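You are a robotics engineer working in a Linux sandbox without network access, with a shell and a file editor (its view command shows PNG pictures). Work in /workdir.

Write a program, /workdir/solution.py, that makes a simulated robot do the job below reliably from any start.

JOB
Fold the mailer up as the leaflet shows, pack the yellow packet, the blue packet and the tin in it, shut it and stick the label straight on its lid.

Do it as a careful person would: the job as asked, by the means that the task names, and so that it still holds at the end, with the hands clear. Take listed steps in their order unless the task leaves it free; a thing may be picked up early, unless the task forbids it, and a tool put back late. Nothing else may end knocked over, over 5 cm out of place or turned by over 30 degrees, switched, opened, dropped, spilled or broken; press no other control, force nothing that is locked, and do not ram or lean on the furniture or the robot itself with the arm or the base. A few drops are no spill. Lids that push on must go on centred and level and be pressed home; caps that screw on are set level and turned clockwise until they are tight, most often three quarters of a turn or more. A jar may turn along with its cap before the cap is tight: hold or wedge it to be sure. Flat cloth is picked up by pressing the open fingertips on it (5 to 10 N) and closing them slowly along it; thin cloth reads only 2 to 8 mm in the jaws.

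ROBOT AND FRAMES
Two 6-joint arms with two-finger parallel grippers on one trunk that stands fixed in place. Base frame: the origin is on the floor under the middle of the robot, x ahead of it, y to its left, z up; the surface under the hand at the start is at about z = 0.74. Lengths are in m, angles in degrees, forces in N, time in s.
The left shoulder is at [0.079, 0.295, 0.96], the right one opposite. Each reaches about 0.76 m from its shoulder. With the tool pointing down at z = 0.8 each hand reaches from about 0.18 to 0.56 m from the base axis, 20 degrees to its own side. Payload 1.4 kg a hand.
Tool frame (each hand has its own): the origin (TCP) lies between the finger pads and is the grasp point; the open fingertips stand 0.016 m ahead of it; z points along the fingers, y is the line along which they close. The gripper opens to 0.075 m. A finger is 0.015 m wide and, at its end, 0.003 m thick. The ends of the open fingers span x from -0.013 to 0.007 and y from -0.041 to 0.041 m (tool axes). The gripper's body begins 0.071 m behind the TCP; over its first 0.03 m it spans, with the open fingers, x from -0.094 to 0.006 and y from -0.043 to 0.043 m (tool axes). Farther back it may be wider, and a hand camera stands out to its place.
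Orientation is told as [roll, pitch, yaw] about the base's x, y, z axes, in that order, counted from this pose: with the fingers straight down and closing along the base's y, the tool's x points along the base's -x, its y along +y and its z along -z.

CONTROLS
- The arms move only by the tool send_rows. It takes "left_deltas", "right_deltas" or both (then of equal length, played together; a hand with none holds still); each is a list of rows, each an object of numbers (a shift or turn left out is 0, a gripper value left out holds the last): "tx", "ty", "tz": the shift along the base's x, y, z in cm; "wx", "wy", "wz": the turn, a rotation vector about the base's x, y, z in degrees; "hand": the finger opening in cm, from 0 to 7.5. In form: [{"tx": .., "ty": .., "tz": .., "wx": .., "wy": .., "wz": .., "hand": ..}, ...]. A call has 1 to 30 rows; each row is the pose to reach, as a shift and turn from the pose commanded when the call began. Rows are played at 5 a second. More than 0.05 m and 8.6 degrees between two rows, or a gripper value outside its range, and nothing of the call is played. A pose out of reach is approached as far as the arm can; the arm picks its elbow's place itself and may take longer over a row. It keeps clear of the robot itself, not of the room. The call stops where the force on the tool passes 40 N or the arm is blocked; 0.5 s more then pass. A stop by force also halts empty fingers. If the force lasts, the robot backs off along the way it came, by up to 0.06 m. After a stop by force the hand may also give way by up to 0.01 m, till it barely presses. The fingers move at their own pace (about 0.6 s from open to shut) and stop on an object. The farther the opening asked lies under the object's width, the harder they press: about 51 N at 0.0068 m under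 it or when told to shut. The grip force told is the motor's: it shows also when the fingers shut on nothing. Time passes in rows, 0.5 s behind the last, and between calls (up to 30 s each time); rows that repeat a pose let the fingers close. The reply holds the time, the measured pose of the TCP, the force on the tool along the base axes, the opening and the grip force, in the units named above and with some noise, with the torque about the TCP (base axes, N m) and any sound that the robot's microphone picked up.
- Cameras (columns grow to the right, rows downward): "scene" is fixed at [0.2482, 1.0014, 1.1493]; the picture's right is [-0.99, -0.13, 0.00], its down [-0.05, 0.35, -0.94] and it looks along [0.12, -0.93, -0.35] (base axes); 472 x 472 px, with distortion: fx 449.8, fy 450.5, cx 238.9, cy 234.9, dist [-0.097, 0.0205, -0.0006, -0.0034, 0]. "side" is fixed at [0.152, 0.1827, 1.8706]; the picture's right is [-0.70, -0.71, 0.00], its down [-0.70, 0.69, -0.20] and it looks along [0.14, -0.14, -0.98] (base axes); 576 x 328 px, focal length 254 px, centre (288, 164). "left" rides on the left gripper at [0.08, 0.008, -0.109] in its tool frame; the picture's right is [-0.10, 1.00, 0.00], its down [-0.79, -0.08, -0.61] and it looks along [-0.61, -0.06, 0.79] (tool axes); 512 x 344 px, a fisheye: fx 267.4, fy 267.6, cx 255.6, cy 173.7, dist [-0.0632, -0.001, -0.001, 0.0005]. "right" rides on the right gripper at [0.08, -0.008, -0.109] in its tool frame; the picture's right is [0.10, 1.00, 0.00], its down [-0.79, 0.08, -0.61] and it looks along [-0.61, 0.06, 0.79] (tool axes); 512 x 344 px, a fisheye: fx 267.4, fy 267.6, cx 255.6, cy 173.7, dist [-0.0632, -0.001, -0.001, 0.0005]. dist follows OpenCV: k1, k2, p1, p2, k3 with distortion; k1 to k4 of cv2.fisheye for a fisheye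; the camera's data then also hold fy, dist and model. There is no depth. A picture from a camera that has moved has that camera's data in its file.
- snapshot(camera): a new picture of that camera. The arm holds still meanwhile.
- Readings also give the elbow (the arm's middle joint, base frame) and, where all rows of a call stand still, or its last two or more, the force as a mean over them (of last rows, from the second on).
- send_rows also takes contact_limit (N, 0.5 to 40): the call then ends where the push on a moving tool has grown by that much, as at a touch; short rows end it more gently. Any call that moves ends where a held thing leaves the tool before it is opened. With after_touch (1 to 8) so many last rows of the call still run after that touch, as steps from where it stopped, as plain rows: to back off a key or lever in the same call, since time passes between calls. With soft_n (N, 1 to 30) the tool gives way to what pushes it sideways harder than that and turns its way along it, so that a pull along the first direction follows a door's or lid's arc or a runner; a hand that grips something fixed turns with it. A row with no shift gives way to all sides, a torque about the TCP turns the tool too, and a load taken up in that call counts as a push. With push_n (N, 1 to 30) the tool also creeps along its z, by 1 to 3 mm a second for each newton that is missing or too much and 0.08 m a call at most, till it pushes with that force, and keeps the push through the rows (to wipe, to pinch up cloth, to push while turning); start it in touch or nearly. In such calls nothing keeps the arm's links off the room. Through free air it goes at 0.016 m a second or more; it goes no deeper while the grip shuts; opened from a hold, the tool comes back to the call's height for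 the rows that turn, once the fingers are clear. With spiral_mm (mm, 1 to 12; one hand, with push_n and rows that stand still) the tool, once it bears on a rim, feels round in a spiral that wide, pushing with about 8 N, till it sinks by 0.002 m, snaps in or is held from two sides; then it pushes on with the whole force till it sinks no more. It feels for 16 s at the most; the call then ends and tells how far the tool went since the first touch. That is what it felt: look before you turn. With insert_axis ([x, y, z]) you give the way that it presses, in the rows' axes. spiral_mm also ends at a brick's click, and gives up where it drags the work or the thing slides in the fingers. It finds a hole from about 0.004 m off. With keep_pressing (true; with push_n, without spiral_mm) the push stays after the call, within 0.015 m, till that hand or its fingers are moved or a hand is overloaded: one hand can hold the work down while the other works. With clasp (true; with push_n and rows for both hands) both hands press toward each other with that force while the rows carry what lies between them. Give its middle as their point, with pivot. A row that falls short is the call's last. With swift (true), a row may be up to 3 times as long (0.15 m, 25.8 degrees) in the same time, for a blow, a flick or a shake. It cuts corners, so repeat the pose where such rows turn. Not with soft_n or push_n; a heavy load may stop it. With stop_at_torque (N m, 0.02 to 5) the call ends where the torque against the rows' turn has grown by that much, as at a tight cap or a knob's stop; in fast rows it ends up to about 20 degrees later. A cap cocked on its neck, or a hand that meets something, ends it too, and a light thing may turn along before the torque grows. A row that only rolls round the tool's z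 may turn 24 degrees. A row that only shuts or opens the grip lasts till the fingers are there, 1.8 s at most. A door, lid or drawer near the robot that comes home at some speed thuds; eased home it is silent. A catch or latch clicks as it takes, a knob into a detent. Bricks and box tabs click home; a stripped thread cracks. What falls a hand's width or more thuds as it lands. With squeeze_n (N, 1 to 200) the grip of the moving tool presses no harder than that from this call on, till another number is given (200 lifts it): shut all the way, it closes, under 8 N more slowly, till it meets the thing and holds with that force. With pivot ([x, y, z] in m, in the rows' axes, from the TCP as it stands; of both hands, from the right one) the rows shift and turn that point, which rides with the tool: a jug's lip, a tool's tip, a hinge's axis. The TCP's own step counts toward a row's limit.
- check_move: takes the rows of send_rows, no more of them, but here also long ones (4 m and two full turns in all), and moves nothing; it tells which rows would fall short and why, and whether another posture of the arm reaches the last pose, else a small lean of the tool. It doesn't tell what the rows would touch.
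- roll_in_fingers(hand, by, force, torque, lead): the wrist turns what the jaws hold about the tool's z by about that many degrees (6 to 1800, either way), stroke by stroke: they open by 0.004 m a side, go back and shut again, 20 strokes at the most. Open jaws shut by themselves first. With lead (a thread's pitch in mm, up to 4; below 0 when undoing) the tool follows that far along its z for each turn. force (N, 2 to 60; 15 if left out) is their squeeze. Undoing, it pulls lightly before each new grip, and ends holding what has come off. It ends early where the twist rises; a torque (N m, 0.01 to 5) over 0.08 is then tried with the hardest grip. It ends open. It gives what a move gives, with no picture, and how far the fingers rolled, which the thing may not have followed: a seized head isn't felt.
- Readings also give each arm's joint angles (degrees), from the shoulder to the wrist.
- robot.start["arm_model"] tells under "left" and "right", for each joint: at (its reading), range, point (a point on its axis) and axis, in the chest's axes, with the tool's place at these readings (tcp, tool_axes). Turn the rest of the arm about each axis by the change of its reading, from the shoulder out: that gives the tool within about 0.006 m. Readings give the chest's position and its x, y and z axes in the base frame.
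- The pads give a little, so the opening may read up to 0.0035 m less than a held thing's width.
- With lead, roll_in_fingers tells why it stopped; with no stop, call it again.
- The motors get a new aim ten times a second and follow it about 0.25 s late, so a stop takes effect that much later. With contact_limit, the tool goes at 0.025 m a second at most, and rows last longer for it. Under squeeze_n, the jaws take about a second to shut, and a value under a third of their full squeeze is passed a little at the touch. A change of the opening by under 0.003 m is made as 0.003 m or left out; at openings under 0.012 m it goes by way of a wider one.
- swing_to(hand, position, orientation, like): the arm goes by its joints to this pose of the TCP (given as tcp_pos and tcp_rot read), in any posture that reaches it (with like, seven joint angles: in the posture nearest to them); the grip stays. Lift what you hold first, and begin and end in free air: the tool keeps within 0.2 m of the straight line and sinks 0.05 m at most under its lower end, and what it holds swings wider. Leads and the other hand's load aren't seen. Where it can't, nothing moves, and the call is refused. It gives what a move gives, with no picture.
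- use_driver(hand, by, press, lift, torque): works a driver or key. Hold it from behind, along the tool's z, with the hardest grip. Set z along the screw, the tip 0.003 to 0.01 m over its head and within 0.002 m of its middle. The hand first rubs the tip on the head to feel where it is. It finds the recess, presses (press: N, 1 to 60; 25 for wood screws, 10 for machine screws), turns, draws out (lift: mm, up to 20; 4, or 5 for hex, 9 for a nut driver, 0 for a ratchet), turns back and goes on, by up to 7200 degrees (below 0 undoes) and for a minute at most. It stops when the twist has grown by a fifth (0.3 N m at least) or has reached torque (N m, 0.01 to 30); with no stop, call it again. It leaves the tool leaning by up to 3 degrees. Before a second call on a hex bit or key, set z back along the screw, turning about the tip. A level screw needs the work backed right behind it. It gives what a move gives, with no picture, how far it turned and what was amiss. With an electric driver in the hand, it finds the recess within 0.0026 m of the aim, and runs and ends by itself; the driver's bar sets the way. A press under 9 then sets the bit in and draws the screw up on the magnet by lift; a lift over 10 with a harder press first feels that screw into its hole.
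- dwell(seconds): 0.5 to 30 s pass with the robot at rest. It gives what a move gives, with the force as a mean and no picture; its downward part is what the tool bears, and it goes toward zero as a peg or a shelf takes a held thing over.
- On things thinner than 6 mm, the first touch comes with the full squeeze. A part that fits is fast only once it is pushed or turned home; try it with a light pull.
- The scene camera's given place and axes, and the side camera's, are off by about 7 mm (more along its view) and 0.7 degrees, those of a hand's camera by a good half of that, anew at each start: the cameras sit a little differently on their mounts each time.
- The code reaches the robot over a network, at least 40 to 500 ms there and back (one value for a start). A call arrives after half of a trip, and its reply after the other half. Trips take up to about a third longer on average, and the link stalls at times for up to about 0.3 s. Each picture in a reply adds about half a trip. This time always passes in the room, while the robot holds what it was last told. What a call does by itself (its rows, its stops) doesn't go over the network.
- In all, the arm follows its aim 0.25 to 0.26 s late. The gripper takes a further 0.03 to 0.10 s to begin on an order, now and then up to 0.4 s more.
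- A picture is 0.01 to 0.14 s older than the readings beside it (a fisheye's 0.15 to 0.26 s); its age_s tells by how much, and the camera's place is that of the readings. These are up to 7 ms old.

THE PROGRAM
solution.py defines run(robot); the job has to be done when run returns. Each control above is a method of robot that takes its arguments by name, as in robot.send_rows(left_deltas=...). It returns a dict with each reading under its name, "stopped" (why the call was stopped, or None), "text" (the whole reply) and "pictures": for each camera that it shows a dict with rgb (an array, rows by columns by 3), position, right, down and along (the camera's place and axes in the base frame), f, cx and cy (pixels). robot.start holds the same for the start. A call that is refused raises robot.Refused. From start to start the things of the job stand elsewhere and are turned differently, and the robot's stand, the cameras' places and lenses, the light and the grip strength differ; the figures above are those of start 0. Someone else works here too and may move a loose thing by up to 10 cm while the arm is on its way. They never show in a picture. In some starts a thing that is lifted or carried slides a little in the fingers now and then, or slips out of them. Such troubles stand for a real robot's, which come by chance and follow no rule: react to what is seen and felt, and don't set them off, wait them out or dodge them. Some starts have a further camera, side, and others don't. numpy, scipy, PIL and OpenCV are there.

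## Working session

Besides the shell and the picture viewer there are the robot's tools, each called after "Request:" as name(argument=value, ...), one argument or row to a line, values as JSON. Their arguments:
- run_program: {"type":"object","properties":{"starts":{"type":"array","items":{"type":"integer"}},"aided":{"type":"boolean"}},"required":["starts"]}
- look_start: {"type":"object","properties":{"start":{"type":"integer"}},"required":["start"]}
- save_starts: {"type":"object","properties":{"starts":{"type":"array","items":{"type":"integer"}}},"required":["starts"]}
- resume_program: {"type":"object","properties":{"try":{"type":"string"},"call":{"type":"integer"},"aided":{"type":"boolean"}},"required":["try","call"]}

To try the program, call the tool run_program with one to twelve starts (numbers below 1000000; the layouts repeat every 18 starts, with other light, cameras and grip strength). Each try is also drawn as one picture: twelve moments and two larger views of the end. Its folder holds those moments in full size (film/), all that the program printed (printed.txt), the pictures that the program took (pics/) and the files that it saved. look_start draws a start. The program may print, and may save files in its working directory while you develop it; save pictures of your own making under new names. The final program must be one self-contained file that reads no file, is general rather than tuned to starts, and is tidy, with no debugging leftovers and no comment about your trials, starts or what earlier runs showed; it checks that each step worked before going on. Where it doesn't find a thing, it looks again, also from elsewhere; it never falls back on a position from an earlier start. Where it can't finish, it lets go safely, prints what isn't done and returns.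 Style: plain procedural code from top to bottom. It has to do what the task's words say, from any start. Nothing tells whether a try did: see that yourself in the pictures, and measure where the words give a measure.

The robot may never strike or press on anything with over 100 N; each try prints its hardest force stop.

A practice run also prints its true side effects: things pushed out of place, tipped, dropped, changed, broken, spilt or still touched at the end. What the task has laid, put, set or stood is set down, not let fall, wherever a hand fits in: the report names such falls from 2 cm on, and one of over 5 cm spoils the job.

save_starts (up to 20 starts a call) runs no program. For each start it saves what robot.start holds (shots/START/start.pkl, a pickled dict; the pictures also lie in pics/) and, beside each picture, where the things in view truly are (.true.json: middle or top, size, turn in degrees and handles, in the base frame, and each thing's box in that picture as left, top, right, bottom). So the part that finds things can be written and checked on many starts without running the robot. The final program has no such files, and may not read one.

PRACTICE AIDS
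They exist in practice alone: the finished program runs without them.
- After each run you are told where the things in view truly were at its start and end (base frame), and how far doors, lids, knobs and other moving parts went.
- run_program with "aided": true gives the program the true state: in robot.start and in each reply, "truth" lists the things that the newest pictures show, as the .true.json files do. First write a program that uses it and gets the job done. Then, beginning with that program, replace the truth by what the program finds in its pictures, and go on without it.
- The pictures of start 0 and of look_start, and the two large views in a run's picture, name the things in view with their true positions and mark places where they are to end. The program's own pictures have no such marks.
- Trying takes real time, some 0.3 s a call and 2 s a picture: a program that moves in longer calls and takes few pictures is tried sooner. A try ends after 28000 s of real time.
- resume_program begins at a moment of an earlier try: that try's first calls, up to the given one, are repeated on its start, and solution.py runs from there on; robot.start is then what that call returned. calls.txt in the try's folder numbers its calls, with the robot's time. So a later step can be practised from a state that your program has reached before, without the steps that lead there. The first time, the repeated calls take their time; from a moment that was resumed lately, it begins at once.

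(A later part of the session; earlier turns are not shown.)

```bash
cd /workdir; cat src/c_table.py
```

```text
# ---------------------------------------------------------------- fingertip work in the mailer's frame (mm)

TIP = np.array([0, 0, 16.0])


def at(point, R, tip=TIP):
    return S["box"] @ tool(point, R, tip)


def pushing(x, y, z):
    return S["box"][:3, :3] @ np.array([x, y, z], float)


def use_tip(hand, tip=TIP):
    S["tip"][hand] = np.array(tip) / 1000


def tip_place(hand):
    return apply(inv(S["box"]) @ true_pose(hand), S["tip"][hand]) * 1000


def is_resisted(hand):
    """Whether something bears the hand's push; in free air the soft arm runs ahead of its aim."""
    ahead = apply(true_pose(hand), S["tip"][hand]) - apply(S["aim"][hand], S["tip"][hand])
    print("#DBG ahead %.1f" % (ahead @ unit(S["push"][hand]) * 1000))
    return ahead @ unit(S["push"][hand]) < 0.004


def travel(hand, T, grip=None, **options):
    go(hand, joint_path(hand, S["aim"][hand], T), grip, **options)


def backed(T, distance):
    return shifted(T, -T[:3, 2] * distance / 1000)


def draw_back(hand, distance):
    """Along the tool's own axis."""
    go(hand, [S["aim"][hand], backed(S["aim"][hand], distance)], rest=0)


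def overlook(hand, point, far):
    """A picture of a point from as nearly above as the hand's camera gets."""
    for tilt in range(-12, 60, 4):
        R = lean(radial(hand, point)[1], tilt)
        T = pose(R, point - R @ (nominal_mount(hand)[:3, 3] + far * unit((-0.33, 0, 1))))
        if can_reach(hand, T, 12):
            glide(hand, T, OPEN)
            break
    return look(hand)


# ---------------------------------------------------------------- handling the goods

GOOD_RIM = dense(np.array([(1, 1), (-1, 1), (-1, -1), (1, -1)]) * GOOD[:2] / 2)


def search_goods(names):
    missing = set(names)
    near = [S["goods"][name][:2, 3] for name in names if name in S["goods"]]
    for x, y in near + [(0.45, 0.33), (0.6, 0.35), (0.45, 0.48), (0.32, 0.35), (0.52, 0.2), (0.68, 0.28), (0.62, 0.48), (0.38, 0.18)]:
        missing -= note_goods(overlook("left", np.array([x, y, TABLE]), 0.32))
        if not missing:
            return
    raise Failed("not found: " + ", ".join(sorted(missing)))


def search_label():
    near = [S["feeder"][:2, 3]] if S["feeder"][2, 3] else []
    for x, y in near + [(0.42, -0.33), (0.3, -0.33), (0.53, -0.33), (0.42, -0.2), (0.42, -0.46), (0.6, -0.42), (0.56, -0.2)]:
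        place = find_label(overlook("right", np.array([x, y, TABLE + LABEL_HEIGHT]), 0.28))
        if place is not None:
            S["feeder"] = place
            dbg_place("label", place)  #DBG
            return
    raise Failed("the label was not found")


def good_grasp(place, tilt):
    """The left tool astride a good that lies at this place, tilted along its length."""
    return place @ tool((0, 0, 3.5 + 6 * sind(tilt)), lean(0, tilt))


def can_grasp(place, tilt):
    grasp = good_grasp(place, tilt)
    return all(can_reach("left", T, 10) for T in (grasp, shifted(grasp, UP * 0.04), backed(grasp, 100)))


def way_to_grasp(place, tilts=(18, 22, 26)):
    """The first tilt at which a good can be taken, with its place turned to suit; None if there is none."""
    ways = ((tilt, place @ pose(turn(UP, flip))) for tilt in tilts for flip in (0, 180))
    return next((way for way in ways if can_grasp(way[1], way[0])), None)


def room_beside(name):
    """How far (mm) the other goods lie from where this one is grasped."""
    rims = [apply(inv(S["goods"][name]) @ place, GOOD_RIM) for other, place in S["goods"].items() if other != name]
    return min([32] + [from_block(rim, 0, (0.03, 0.023, 1)).min() * 1000 for rim in rims])


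def hook_good(place, lengthwise):
    """With the shut fingers, draw a good nearer by one end, or else lengthwise out from beside another."""
    ends = apply(place, [(0.035, 0, 0), (-0.035, 0, 0)])
    if lengthwise:
        end = max(ends, key=lambda point: np.linalg.norm(point[:2] - (0.46, 0.36)))
        out = unit(end - place[:3, 3])
    else:
        end = min(ends, key=lambda point: radial("left", point)[0])
        out = unit((end - shoulder("left")) * (1, 1, 0))
    behind = end + out * (min(0.023 / max(abs(out @ place[:3, 1]), 0.01), 0.023 if lengthwise else 0.035) + 0.012)
    hooks = [tool((behind + UP * 0.011) * 1000, lean(radial("left", behind)[1], tilt, -90)) for tilt in ((20, 35, 50) if lengthwise else (50, 35))]
    hook = next((T for T in hooks if can_reach("left", T, 3) and can_reach("left", shifted(T, -out * 0.085), 3)), None)
    if hook is None:
        raise Failed("a thing to be packed lies out of reach")
    glide("left", shifted(hook, UP * 0.03 - out * 0.03), 0)
    go("left", shifted(hook, UP * 0.012), step=0.015, rest=0)
    go("left", [hook] if lengthwise else [hook, (hook, -2.5 * UP)], step=0.003)
    drawn = shifted(hook, -out * 0.085)
    go("left", [(drawn, S["push"]["left"]), drawn, shifted(drawn, UP * 0.04)], step=0.008)


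def holds_good():
    return abs(width("left") - 45) < 5


def pick_good(names):
    """Take up the first of these goods that is easy to get at. Gives its name and the tool's tilt."""
    use_tip("left")
    misses = 0
    for _ in range(14):
        ways = {name: way_to_grasp(S["goods"][name], (18, 22, 26, 10, 30, 2, -8)) for name in names}
        name = min(names, key=lambda name: (ways[name] is None, -min(room_beside(name), 20)))
        if ways[name] is None or room_beside(name) < 10:
            print("#DBG hook", name, room_beside(name))
            hook_good(S["goods"][name], ways[name] is not None)
            search_goods(names)
            continue
        tilt, place = ways[name]
        glide("left", backed(good_grasp(place, tilt), 100), OPEN)
        if name not in note_goods(look("left")):
            search_goods([name])
            continue
        seen_at = min(S["goods"][name], S["goods"][name] @ pose(turn(UP, 180)), key=lambda T: gap(T, place)[1])
        if gap(seen_at, place)[0] > 0.012 or gap(seen_at, place)[1] > 8 or room_beside(name) < 10:
            continue
        opening = 43 + room_beside(name)
        grasp = good_grasp(seen_at @ pose(p=(0, (0, 0, 1, -1)[misses % 4] * (opening - 43) / 4000, 0)), tilt)
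        go("left", shifted(grasp, UP * 0.03), opening, rest=0)
        go("left", grasp, step=0.004)
        if true_pose("left")[2, 3] < grasp[2, 3] + 0.009:
            go("left", grasp, 0, squeeze_n=25)
        sh("left", "picked")  #DBG
        if holds_good():
            go("left", shifted(grasp, UP * 0.035), step=0.012)
        if holds_good():
            return name, tilt
        misses += 1
        go("left", [(S["aim"]["left"], np.zeros(3), opening), shifted(grasp, UP * 0.035), backed(grasp, 100)])
        search_goods([name])
    raise Failed(f"the {name} could not be picked up")


def set_down(T):
    go("left", shifted(T, UP * 0.01), step=0.015, rest=0)
    go("left", [T, (T, -3 * UP)], step=0.003)
    sh("left", "set")  #DBG
    go("left", T, 54)


def out_of_the_way(place):
    rim = apply(place, GOOD_RIM)[:, :2]
    return min(np.linalg.norm(rim - middle, axis=1).min() for middle in (S["work"], (0.41, 0.14))) > 0.3


def parking_place(name, tilt):
    """A free place beside the working area from which the good is easy to take again."""
    others = np.vstack([apply(T, GOOD_RIM) for other, T in S["goods"].items() if other != name])
    places = [on_table(x, y, yaw) for x in np.arange(S["edge"] + 0.04, 0.6, 0.02) for y in np.arange(0.54, 0.2, -0.02) for yaw in range(-45, 106, 15)]
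    for place in sorted(places, key=lambda T: np.linalg.norm(T[:2, 3] - (0.3, 0.6)) + 0.0003 * abs(flat(T)[2] - 70)):
        if out_of_the_way(place) and from_block(apply(inv(place), others), 0, (0.07, 0.05, 1)).min() > 0 and can_grasp(place, tilt) and way_to_grasp(place):
            return place
    raise Failed(f"no room to put the {name} aside")


def clear_goods():
    """Put aside what lies where the blank will be turned, and bring nearer what is hard to reach."""
    for _ in range(9):
        names = [name for name, place in S["goods"].items() if not (out_of_the_way(place) and way_to_grasp(place))]
        if not names:
            return glide("left", parked("left"), OPEN)
        name, tilt = pick_good(sorted(names, key=lambda name: np.linalg.norm(S["goods"][name][:2, 3] - (0.36, 0.56))))
        place = parking_place(name, tilt)
        above = shifted(good_grasp(place, tilt), UP * 0.035)
        glide("left", above)
        if holds_good():
            set_down(good_grasp(place, tilt))
            go("left", above, rest=0)
            S["goods"][name] = place
        search_goods([name])
    raise Failed("the goods could not be put aside")


# ---------------------------------------------------------------- turning the flat blank

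# Pairs of opposite edges by which the blank can be clasped: a point on each, and the way into the card from the first.
CLASPS = [((-x, y), (x, y), 0) for x, y in ((137.5, -86), (137.5, 86), (143.5, 188), (241.5, 0), (75, 256))]
CLASPS += [((x, -126), (x, 297.5), 90) for x in (-42, 42)]
CLASPS = [(a + (way,), b + (way + 180,))[::order] for a, b, way in CLASPS for order in (1, -1)]
MIDDLE = pose(p=(0, 0.045, 0))
CLASP_OPENING = 16


def clasp_pose(hand, box, edge, roll, out=0, z=0):
    """One fingertip on the card; the other, a little lower but clear of the table, against its edge."""
    x, y, way = edge
    inward = box[:3, :3] @ (cosd(way), sind(way), 0)
    along = cross(UP, inward)
    point = apply(box, (x / 1000, y / 1000, 0))
    far, heading = radial(hand, point)
    tilt = np.clip(np.interp(far, (0.38, 0.6), (6, 55)) * (along @ (cosd(heading), sind(heading), 0)), -40, 40)
    R = turn(along, -5.4) @ axes(along * sind(tilt) - UP * cosd(tilt), along * roll)
    pad = (-1, -np.sign(R[:, 1] @ inward) * CLASP_OPENING / 2, 16)
    return tool(point * 1000 - inward * out + UP * (z + 1.2 + 6 * abs(sind(tilt))), R, pad)


def plan_stroke(goal, slipped):
    """How to clasp the blank, not by holds that have slipped, and the places through which it can then be led toward the goal."""
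    start, end = flat(S["box"] @ MIDDLE), flat(goal @ MIDDLE)
    end[2] = start[2] + wrap(end[2] - start[2])
    turning = np.r_[end[:2], start[2]]
    way = [*np.linspace(start, turning, int(np.linalg.norm(turning - start) / 0.015) + 1, endpoint=False), *np.linspace(turning, end, int(abs(end - start)[2] / 5) + 2)]
    way = [on_table(*place) @ inv(MIDDLE) for place in way]

    def fits(box, holds, z=0):
        poses = [clasp_pose(hand, box, *hold, 0, z) for hand, hold in zip(HANDS, holds)]
        return all(can_reach(hand, T) and apply(T, TIP / 1000)[0] > nearest for hand, T in zip(HANDS, poses)) and apart(*poses) > 0.07

    best = (None, [])
    for nearest in S["edge"] - np.arange(0.02, 0.12, 0.03):
        for edges, rolls in product(CLASPS, product((1, -1), repeat=2)):
            holds = list(zip(edges, rolls))
            if holds not in slipped and fits(way[0], holds, 50):
                count = next((i for i, box in enumerate(way) if not fits(box, holds)), len(way))
                best = max(best, (dict(zip(HANDS, holds)), way[:count]), key=lambda plan: len(plan[1]))
        if len(best[1]) >= min(5, len(way)):
            break
    if len(best[1]) < 2:
        if slipped:
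            return plan_stroke(goal, slipped[1:])
        raise Failed("the blank cannot be turned from where it lies")
    return best


def find_blank():
    for attempt in range(3):
        if locate():
            return
        if attempt:
            move({hand: glide_path(hand, parked(hand)) for hand in HANDS}, dict.fromkeys(HANDS, OPEN), rest=4)
        S["box"] = search_blank([look("scene"), look("left"), look("right")])[0]
    if not locate():
        raise Failed("the blank is not to be seen")


def turn_blank():
    """Bring the blank to the working area, with its lid to the left."""
    goal, slipped = on_table(*S["work"], 5) @ inv(MIDDLE), []
    for _ in range(14):
        if gap(S["box"], goal)[0] < 0.022 and gap(S["box"], goal)[1] < 6:
            return
        holds, way = plan_stroke(goal, slipped)
        print("#DBG stroke", np.round(flat(way[0]), 3), np.round(flat(way[-1]), 3), holds)

        def clasped(boxes, out, z, inward=0, down=0):
            return {hand: [(clasp_pose(hand, box, edge, roll, out, z), box[:3, :3] @ (inward * cosd(edge[2]), inward * sind(edge[2]), -down)) for box in boxes]
                    for hand, (edge, roll) in holds.items()}

        for hand in HANDS:
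            use_tip(hand)
        move({hand: glide_path(hand, path[0][0]) for hand, path in clasped(way[:1], 8, 50).items()}, dict.fromkeys(HANDS, CLASP_OPENING), rest=4)
        find_blank()
        if gap(S["box"], way[0])[0] > 0.012 or gap(S["box"], way[0])[1] > 5:
            continue
        move(clasped([S["box"]], 8, 8), step=0.02, rest=0)
        move(clasped([S["box"]], 8, 0, 0, 3), step=0.003)
        sh("left", "landed")  #DBG
        sh("right", "landed")  #DBG
        move(clasped([S["box"]], 0, 0, 2.5, 3), step=0.003)
        sh("left", "clasped")  #DBG
        sh("right", "clasped")  #DBG
        for i in range(1, len(way), 5):
            move(clasped(way[i:i + 5], 0, 0, 2.5, 3), step=0.009, rest=1)
            S["box"] = way[i:i + 5][-1]
            sh("left", "led")  #DBG
            sh("right", "led")  #DBG
            if max(gap(S["aim"][hand], true_pose(hand))[0] for hand in HANDS) > 0.02:
                break
        move(clasped([S["box"]], 4, 0, 0, 1), step=0.004, rest=0)
        move({hand: [shifted(true_pose(hand), UP * z) for z in (0.01, 0.1)] for hand in HANDS}, step=0.02, rest=4)
        find_blank()
        rims = [apply(box, RIM) for box in (way[0], S["box"], way[-1])]
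        if np.linalg.norm(rims[2] - rims[1]) > 0.5 * np.linalg.norm(rims[2] - rims[0]):
            print("#DBG slipped")
            slipped.append(list(holds.values()))
    raise Failed("the blank could not be turned")


def choose_work_area():
    """The table reaches at least as near as the things on it, and it is free at least as far as the blank."""
    nearest = [apply(place, GOOD_RIM)[:, 0].min() for place in S["goods"].values()]
    S["edge"] = min(*nearest, S["feeder"][0, 3] - 0.03, S["box"][0, 3] - 0.085, (S["box"] @ MIDDLE)[0, 3] - 0.1, 0.35)
    farthest = np.clip(apply(S["box"], RIM)[:, 0].max(), 0.635, 0.7)
    S["work"] = np.array([max(farthest - 0.26, S["edge"] + 0.085), np.clip(S["feeder"][1, 3] + 0.37, 0.1, 0.16)])


def set_out():
    search_label()
    glide("right", parked("right"))
    search_goods(HUES)
    choose_work_area()
```

```bash
cd /workdir; cat src/d_fold.py
```

```text
# ---------------------------------------------------------------- folding the walls

def on_panel(panel, x, y):
    """Where a point of the flat blank is now."""
    return apply(folded(S["angles"])[panel], (x / 1000, y / 1000, CARD / 2)) * 1000


def press(hand, x, y, R, load, z=4.0):
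    """Set the shut fingertips down from above and press with the given force."""
    use_tip(hand)
    go(hand, at((x, y, z + 7), R), 0, step=0.02, rest=0)
    go(hand, [at((x, y, z), R), (at((x, y, z), R), pushing(*load))], step=0.003)


def let_up(hand, height, step=0.02):
    T = S["aim"][hand]
    go(hand, [T, shifted(T, UP * height / 1000)], step=step, rest=0)


def scoop(hand, x, y, heading, sg):
    """Get the rear finger under a flat edge: lift it by friction, then swing the fingertip's other corner under it."""
    corner = np.array([-7, -20 * sg, 16.0])
    ahead = np.array([cosd(heading), sind(heading), 0])
    use_tip(hand, corner)

    def place(forward, z, yaw, tilt, swing, push=0, down=0):
        R = lean(heading + sg * yaw, tilt, 90 * sg) @ turn((0, 1, 0), -swing)
        return at(edge + ahead * forward + UP * z, R, corner), pushing(*(ahead * push - UP * down))

    for yaw, tilt, push in 2 * ((9, 16, 3.5), (6, 12, 4.2), (13, 20, 3.5), (9, 10, 3.2)):
        level, edge = (yaw, tilt, -5 - yaw * tilt / 57), np.array([x, y, 0.0])
        travel(hand, place(-9, 30, *level)[0], 40)
        locate()
        go(hand, place(-9, 8, *level), step=0.02, rest=0)
        go(hand, [place(-9, 0, *level), place(-9, 0, *level, down=1.5)], step=0.003)
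        edge[2] = tip_place(hand)[2]
        go(hand, place(0, 0, *level, push, 1.5), step=0.003)
        sh(hand, "against")  #DBG
        edge += ahead * ((tip_place(hand) - edge) @ ahead)
        go(hand, [place(0, 0, *level, push), place(0, 12, *level, push)], step=0.006)
        go(hand, place(0, 12, yaw, tilt, 22, push), twist=4)
        sh(hand, "swung")  #DBG
        if (tip_place(hand) - edge) @ ahead < 5:
            go(hand, [place(0, 12, 0, 30, 22, push), place(4, 12, 0, 50, 22, 2), place(18, 14, 0, 50, 20)], step=0.006, rest=0)
            return
        go(hand, place(-8, 24, yaw, tilt, 0), rest=0)
    raise Failed("no finger got under the card")


def arc(hinge, out, radius, angles, R, tip=TIP, push=0.0):
    """Waypoints that take a fingertip round a level hinge, pressing the way it goes."""
    hinge, out = np.array(hinge, float), np.array([*out, 0.0])
    return [(at(hinge + radius * (out * cosd(a) + UP * sind(a)), R, tip), pushing(*(push * (UP * cosd(a) - out * sind(a)))))
            for a in angles]


BASE_HOLD = lean(-70, 35, -90)


def raise_front():
    """Lift the front wall while the left hand holds the blank down; it springs back about half way."""
    x, hinge, out, hold = -28, (-28, -54, 1.4), (0, -1), BASE_HOLD
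    travel("left", at((x, 150, 60), hold), 0, rest=0)
    press("left", x, 150, hold, (0, -1, -11))
    scoop("right", x, -126, 90, 1)
    R, pad = lean(90, 55, 90), (0, -20, 16)
    use_tip("right", pad)
    go("right", at((x, -105, 10), R, pad), step=0.006)
    let_up("left", 30)
    go("left", at((x, 5, 32), hold), rest=0)
    go("left", at((x, 5, 14), hold), step=0.008, rest=0)
    move({"left": [at((x, 5, 4), hold), (at((x, 5, 4), hold), pushing(0, -1.5, -12))],
          "right": [(at((x, -105, 10), R, pad), pushing(0, 0.5, 2))]}, step=0.003, rest=0)
    sh("right", "held")  #DBG
    go("right", arc(hinge, out, 52, range(30, 91, 15), R, pad, 3), step=0.012)
    sh("right", "up")  #DBG
    go("right", arc(hinge, out, 52, [70, 50, 35], R, pad), step=0.02, rest=0)
    draw_back("right", 45)
    let_up("left", 12)
    expect({"front": 38})
    return S["angles"]["front"] > 22


def pin_front():
    """Fold the front wall far over, and keep it there with the right hand."""
    x, hinge, out, R = -10, (-10, -54, 1.4), (0, -1), lean(90, 55, 90)
    press("left", -28, 42, BASE_HOLD, (0, -1, -10))
    use_tip("right")
    go("right", [at((x, -130, 24), R), at((x, -106, 20), R)], 0, step=0.015, rest=0)
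    R = lean(90, 48, 90)
    go("right", arc(hinge, out, 52, [30, 50], R) + arc(hinge, out, 52, range(70, 151, 20), R, push=2.5), step=0.015, rest=0)
    go("right", (S["aim"]["right"], pushing(0, 1.5, -6.5)))
    sh("right", "over")  #DBG
    let_up("left", 90)
    sh("right", "done")  #DBG
    S["angles"].update({"left front ear": -10, "right front ear": -10})
    expect({"front": 141})
    if S["angles"]["front"] > 120:
        return True
    go("right", [at((x, -10, 100), R), at((x, -140, 100), R)], step=0.02)
    return False


def raise_back():
    """Lift the back wall by the far end of the lid."""
    x, hinge, out = 0, (0, 54, 1.4), (0, 1)
    travel("left", at((x, 304, 90), lean(-90, 20, -90)), 40, rest=0)
    scoop("left", x, 297.5, -90, -1)
    R, pad = lean(-77, 52, -90), (0, 20, 16)
    use_tip("left", pad)
    go("left", arc(hinge, out, 220, range(12, 113, 10), R, pad, 0.7), step=0.03)
    sh("left", "up")  #DBG
    go("left", arc(hinge, out, 220, [97, 82, 67], R, pad) + arc(hinge, out, 275, [60], R, pad))
    sh("left", "off")  #DBG
    expect({"back": 45})
    return S["angles"]["back"] > 28


def overfold_back():
    """Fold the back wall far over while the right hand makes way, then let both walls spring up."""
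    x, hinge, out, R = 0, (0, 54, 1.4), (0, 1), lean(-80, 60, -90)
    use_tip("left")
    go("left", [at((x, 265, 180), lean(-80, 46, -90)), at((x, 232, 70), R), at((x, 170, 28), R)], 0, rest=0)
    go("left", at((x, 105, 26), R), step=0.02)
    sh("left", "behind")  #DBG
    pin = [(S["aim"]["right"], S["push"]["right"])]
    for a, push, y, z, tilt, load in ((55, 0, 0, 0, 0, 0), (75, 1, 0, 0, 0, 0), (95, 2.5, 0, 0, 0, 0), (110, 2.5, -13, 28, 58, (2, -4)), (125, 2.5, -16, 27, 62, (2, -3)),
                                  (132, 2.5, -45, 27, 62, (1.5, -1)), (140, 3, -58, 22, 64, (0.5, 0)), (146, 8, -63, 20, 64, (0, 0))):
        T = arc(hinge, out, 55, [a], lean(-80, np.interp(a, [50, 110], [60, 42]), -90))[0][0]
        dip = np.interp(a, [55, 140, 146], [-20, 68, 85])
        pin = [(at((-10, y, z), lean(90, tilt, 90)), pushing(0, *load))] if tilt else pin
        move({"left": [(T, pushing(0, -push * cosd(dip), -push * sind(dip)))], "right": pin}, step=0.012)
    sh("left", "over")  #DBG
    S["reply"] = S["robot"].dwell(seconds=10)
    sh("left", "over")  #DBG
    R = lean(-80, 45, -90)
    go("left", arc(hinge, out, 58, [140, 120, 100, 80, 60], R), step=0.015, rest=0)
    draw_back("left", 60)
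    draw_back("right", 40)
    sh("left", "done")  #DBG
    S["angles"].update({"left front ear": 0, "right front ear": 0})
    expect({"front": 85, "back": 80})
    if min(S["angles"]["front"], S["angles"]["back"]) < 60:
        raise Failed("the front and back walls do not stay up")


def fold_long_walls():
    repeat(raise_front, "the front wall could not be raised")
    repeat(pin_front, "the front wall could not be folded over")
    checkpoint("front")  #DBG
    repeat(raise_back, "the back wall could not be raised")
    overfold_back()


def holds_card(hand):
    return 1.2 < width(hand) < 4.5


def hold_front(hand):
    """Take the front wall by its faces, leaning away from the other side."""
    x, tilt = (-42, 28) if hand == "left" else (34, 45)
    use_tip(hand)
    for _ in range(3):
        grasp = at((x, on_panel("front", 0, -106)[1], 52), lean(90 + 90 * SIDE[hand], tilt), (0, 0, 0))
        above = shifted(backed(grasp, 20), UP * 0.06)
        travel(hand, above, 45, rest=0)
        go(hand, grasp, step=0.02)
        go(hand, grasp, 0, squeeze_n=200)
        sh(hand, "grasp")  #DBG
        if holds_card(hand):
            S["aim"][hand] = true_pose(hand)
            return
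        go(hand, [(grasp, np.zeros(3), 45), above])
        find_mailer("front")
    raise Failed("the front wall could not be grasped")


def hold_lid(hand):
    """Take the lid by its upper corner and stand the back wall upright."""
    sg = SIDE[hand]

    def grasp(y, angle, back=0):
        R = turn((1, 0, 0), angle - 90) @ (lean(0, 30, 180) if hand == "left" else lean(180, 48))
        return at(np.array([62 * sg, y, 158]) - R[:, 2] * back, R)

    use_tip(hand)
    for _ in range(3):
        y = on_panel("lid", 0, 215)[1]
        travel(hand, grasp(y, 90, 80), OPEN, rest=0)
        go(hand, grasp(y, 88), step=0.02)
        go(hand, [(grasp(y, 88), np.zeros(3), 0)], squeeze_n=200)
        sh(hand, "lid")  #DBG
        if holds_card(hand):
            go(hand, [(grasp(y, 88), -7 * UP), (grasp(54, 91), -7 * UP)], step=0.01)
            expect({"back": 90, "lid": 0})
            return stand_back_wall(hand)
        let_go(hand, OPEN, 80)
        find_mailer("back", "lid")
    raise Failed("the lid could not be grasped")


def stand_back_wall(holder):
    """The hand that holds the lid keeps the back wall upright wherever the mailer has slid."""
    for _ in range(3):
        lean_back = tip_place(holder)[1] - 53
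        print("#DBG lean", lean_back)
        if abs(lean_back) < 5:
            return
        go(holder, [(S["aim"][holder], -7 * UP), (shifted(S["aim"][holder], pushing(0, -lean_back / 1000, 0)), -7 * UP)], step=0.01)
        locate()


def hold_side(hand):
    """Take a finished side wall between the jaws and weigh the mailer down."""
    T = at((87.5 * SIDE[hand], 5, 45), astride(hand, 0, 35))
    go(hand, T, 30)
    go(hand, T, 0)
    go(hand, (T, -4 * UP))
    sh(hand, "side")  #DBG
    if not 6.5 < width(hand) < 11:
        raise Failed(f"the {hand} wall is not as it should be")


def let_go(hand, opening, distance):
    go(hand, S["aim"][hand], opening)
    draw_back(hand, distance)


def carry(hand, places, load=2):
    """Lead the held mailer through the given poses."""
    grasp = inv(S["box"]) @ S["aim"][hand]
    path, before = [], S["box"]
    for place in places:
        path += [(between(before, place, s) @ grasp, -load * UP) for s in np.linspace(0, 1, int(gap(before, place)[1] / 15) + 2)[1:]]
        before = place
    S["box"] = before
    go(hand, path, step=0.02, twist=5)


# For an ear at -20, 50, 100 and 150 degrees: the tool's heading, tilt and roll, and the fingertip's height.
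EAR_PUSH = {-1: ((-34, -26, -20, -10), (38, 47, 53, 54), (85, 92, 104, 110), (22, 28, 32, 34)),
            1: ((-6, -50, -56, -66), (65, 64, 55, 56), (82, 82, 45, 10), (40, 45, 49, 49))}


def fold_ear(hand, end):
    """Turn an ear in, and on against its wall, so that it springs back no farther than square."""
    sg = SIDE[hand]
    use_tip(hand)

    def place(angle, push=0):
        heading, tilt, roll, z = (np.interp(angle, (-20, 50, 100, 150), row) for row in EAR_PUSH[end])
        along, across = np.array([sg * cosd(angle), -end * sind(angle), 0]), np.array([sg * sind(angle), end * cosd(angle), 0])
        point = np.array([87.3 * sg, 54 * end, z]) + 35 * along + 5 * across
        return at(point, lean(90 + sg * (90 + heading), tilt, roll * sg)), pushing(*(-push * across))

    start = place(-28)[0]
    travel(hand, shifted(start, pushing(0.055 * sg, 0, 0.04)), 0, rest=0)
    go(hand, [shifted(start, pushing(0.03 * sg, 0, 0)), start], step=0.02, rest=0)
    grasp = inv(true_pose(OTHER[hand])) @ S["box"]
    for angles, push, rest in (((0, 25, 50, 75), 1.5, 2), ((100, 130), 1.5, 2), ((150,), 1.5, 2), ((157,), 2, 12)):
        go(hand, [place(a, push) for a in angles], step=0.012, rest=rest)
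        S["box"] = on_table(*flat(true_pose(OTHER[hand]) @ grasp)) if end < 0 else S["box"]
        sh(hand, "ear")  #DBG
    folded_in = is_resisted(hand)
    go(hand, [place(a) for a in (130, 100, 75)], step=0.012, rest=0)
    go(hand, shifted(place(75)[0], pushing(0.07 * sg, 0, 0.015)), rest=0)
    sh(hand, "ears")  #DBG
    S["angles"][f"{hand} {'front' if end < 0 else 'back'} ear"] = 92
    return folded_in


PALM = (6, 0, -66)


def astride(hand, tilt, back=0):
    """The jaws across the hand's own side wall, tilted toward the mailer's middle and toward its back."""
    return turn((1, 0, 0), back) @ lean(90 + 90 * SIDE[hand], tilt, 90 * SIDE[hand])


def seat_tabs(hand):
    """Pinch the inner wall's foot over its slots, then press the wall home with the palm while the jaws let go."""
    sg, clicks = SIDE[hand], S["clicks"]
    use_tip(hand, PALM)
    for tilt, squeeze, needed in ((0, 5, 2), (3, 8, 2), (0, 12, 1), (3, 4, 1), (6, 8, 1)):
        R = turn((0, 1, 0), -tilt * sg) @ astride(hand, 0, 40)
        above = at((87.5 * sg, -40, 86), R, PALM)
        go(hand, above, 30, step=0.012, squeeze_n=200)
        go(hand, (above, -2 * UP), 0, rest=6)
        s2(hand, "pinched")  #DBG
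        locate()
        T = at((tip_place(hand)[0], -39, 79), R, PALM)
        go(hand, T, squeeze_n=squeeze, step=0.003)
        s2(hand, "eased")  #DBG
        for load, opening in ((10, 0), (18, 0), (18, 20), (23, 20)):
            go(hand, (T, pushing(-0.16 * load * sg, 0.08 * load, -load)), opening, rest=4)
            s2(hand, "press %d" % load)  #DBG
        go(hand, T, 24, squeeze_n=200)
        s2(hand, "off")  #DBG
        if S["clicks"] >= clicks + needed:
            S["angles"].update(front=88, back=89)
            return use_tip(hand)
    raise Failed(f"the {hand} wall's tabs did not go home")


def keep_lid(holder):
    """Take the lid again if it has got away."""
    if not holds_card(holder):
        let_go(holder, OPEN, 70)
        stand_by(holder)
        find_mailer("back", "lid")
        hold_lid(holder)


def lift_flap(hand):
    """Tip the mailer with the other hand, so that this one's fingertips get under the side flap."""
    keep_lid(OTHER[hand])
    sg, holder, level, R, y = SIDE[hand], OTHER[hand], S["box"], astride(hand, 50), -24
    edge, angle = (137.5, 15) if hand == "right" else (90.7, 18)
    pivot = pose(p=(-edge * sg / 1000, 0, 0))
    use_tip(hand)
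    travel(hand, at((sg * 260, y, 85), R), 0, rest=0)
    carry(holder, [level @ pivot @ pose(turn((0, 1, 0), -angle * sg)) @ inv(pivot)], 4)
    sh(holder, "tilted")  #DBG
    tilted, S["box"] = S["box"], level
    go(hand, [at((sg * 240, y, 66), R), at((sg * 205, y, 66), R)], step=0.02)
    S["box"] = tilted
    carry(holder, [level], 7)
    sh(hand, "under")  #DBG
    expect({f"{hand} outer": 27})
    return S["angles"][f"{hand} outer"] > 9


# Angle turned, the tool's tilt to the middle and to the back, its opening, and the fingertip's radius and place along the wall.
ROLL = ((12, 42, 12, 75, 55, -24), (35, 32, 15, 75, 57, -24), (60, 22, 18, 75, 57, -24), (90, 8, 22, 75, 56, -22),
        (115, 2, 28, 68, 54, -13), (140, 0, 35, 48, 52, 0), (160, 0, 40, 30, 50, 12))


def roll_wall(hand):
    """Raise the side flap, and roll its end over the ears with the inner finger."""
    sg = SIDE[hand]
    hinge, out = (sg * 90.7, -24, 1.4), (sg, 0)
    go(hand, arc(hinge, out, 126, [35, 50, 65], astride(hand, 50), push=1) + arc(hinge, out, 124, [80, 94], astride(hand, 45, 10), push=1), step=0.02)
    sh(hand, "raised")  #DBG
    for angle, tilt, back, opening, radius, y in ROLL:
        point = (sg * (86 - radius * sind(angle) - 3 * (angle > 100)), y, 77 + radius * cosd(angle))
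        T, angle = at(point, astride(hand, tilt, back), (0, sg * opening / 2, 16)), min(angle, 90)
        go(hand, (T, pushing(-2 * sg * cosd(angle), 0, -2 * sind(angle)), opening), step=0.012, twist=5, rest=0)
    sh(hand, "rolled")  #DBG
    S["angles"].update({f"{hand} {name}": 90 for name in ("outer", "top", "inner", "front ear", "back ear")})
    locate()


def bring(hand, places):
    """Lead the mailer by its front wall through these places, turning it clockwise; the hand keeps its hold."""
    hold_front(hand)
    carry(hand, [on_table(*place) for place in places[:-1] if place[2] < flat(S["box"])[2]] + [on_table(*places[-1])])
    sh(hand, "carried")  #DBG
    if holds_card(hand):
        go(hand, (S["aim"][hand], -6 * UP))
        return True
    let_go(hand, 45, 70)
    find_mailer("front", "back")
    return False


def face_robot():
    """Reach over the lid, take the mailer by its front wall and turn that wall toward the robot."""
    let_up("right", 80)
    travel("right", parked("right"))
    go("left", [at((10, 165, 300), lean(-45, 55, -35)), at((-30, -50, 320), lean(-45, 55, -40)), at((-50, -60, 150), lean(0, 28))])
    find_mailer("front", "back")
    x, y = S["work"]
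    repeat(bring, "the mailer could not be turned round", "left", [(max(x, 0.39), y - 0.02, -22), (max(x, 0.405), y, -52), (0.41, 0.16, -82)])
    stand_by("right")


def stand_by(hand):
    """Beside the mailer, with the camera on it."""
    go(hand, at((-170, -20, 210), lean(10, 25, -40)) if hand == "left" else at((150, -30, 190), lean(170, 45)))


def fold_side(hand):
    """Ears in, outer wall up, inner wall over and home. The other hand begins at the front wall and ends off the mailer."""
    holder = OTHER[hand]
    locate("front", "back")
    repeat(fold_ear, f"the {hand} front ear could not be folded", hand, -1)
    let_go(holder, 45, 70)
    stand_by(holder)
    find_mailer("front", "back")
    hold_lid(holder)
    repeat(fold_ear, f"the {hand} back ear could not be folded", hand, 1)
    locate()
    checkpoint(hand[0] + "ears")  #DBG
    repeat(lift_flap, f"the {hand} side flap could not be lifted", hand)
    keep_lid(holder)
    stand_back_wall(holder)
    roll_wall(hand)
    checkpoint(hand[0] + "rolled")  #DBG
    seat_tabs(hand)
    let_go(holder, 45, 70)
    stand_by(holder)


PACKING = (0.41, 0.085, -84)


def fold_sides():
    fold_side("right")
    let_go("right", 30, 85)
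    stand_by("right")
    find_mailer("lid")
    checkpoint("rside")  #DBG
    repeat(bring, "the mailer could not be moved over", "right", [(0.42, 0.116, -88)])
    fold_side("left")
    locate("lid")
    hold_side("left")
    carry("left", [on_table(*PACKING)])
    locate("lid")
```

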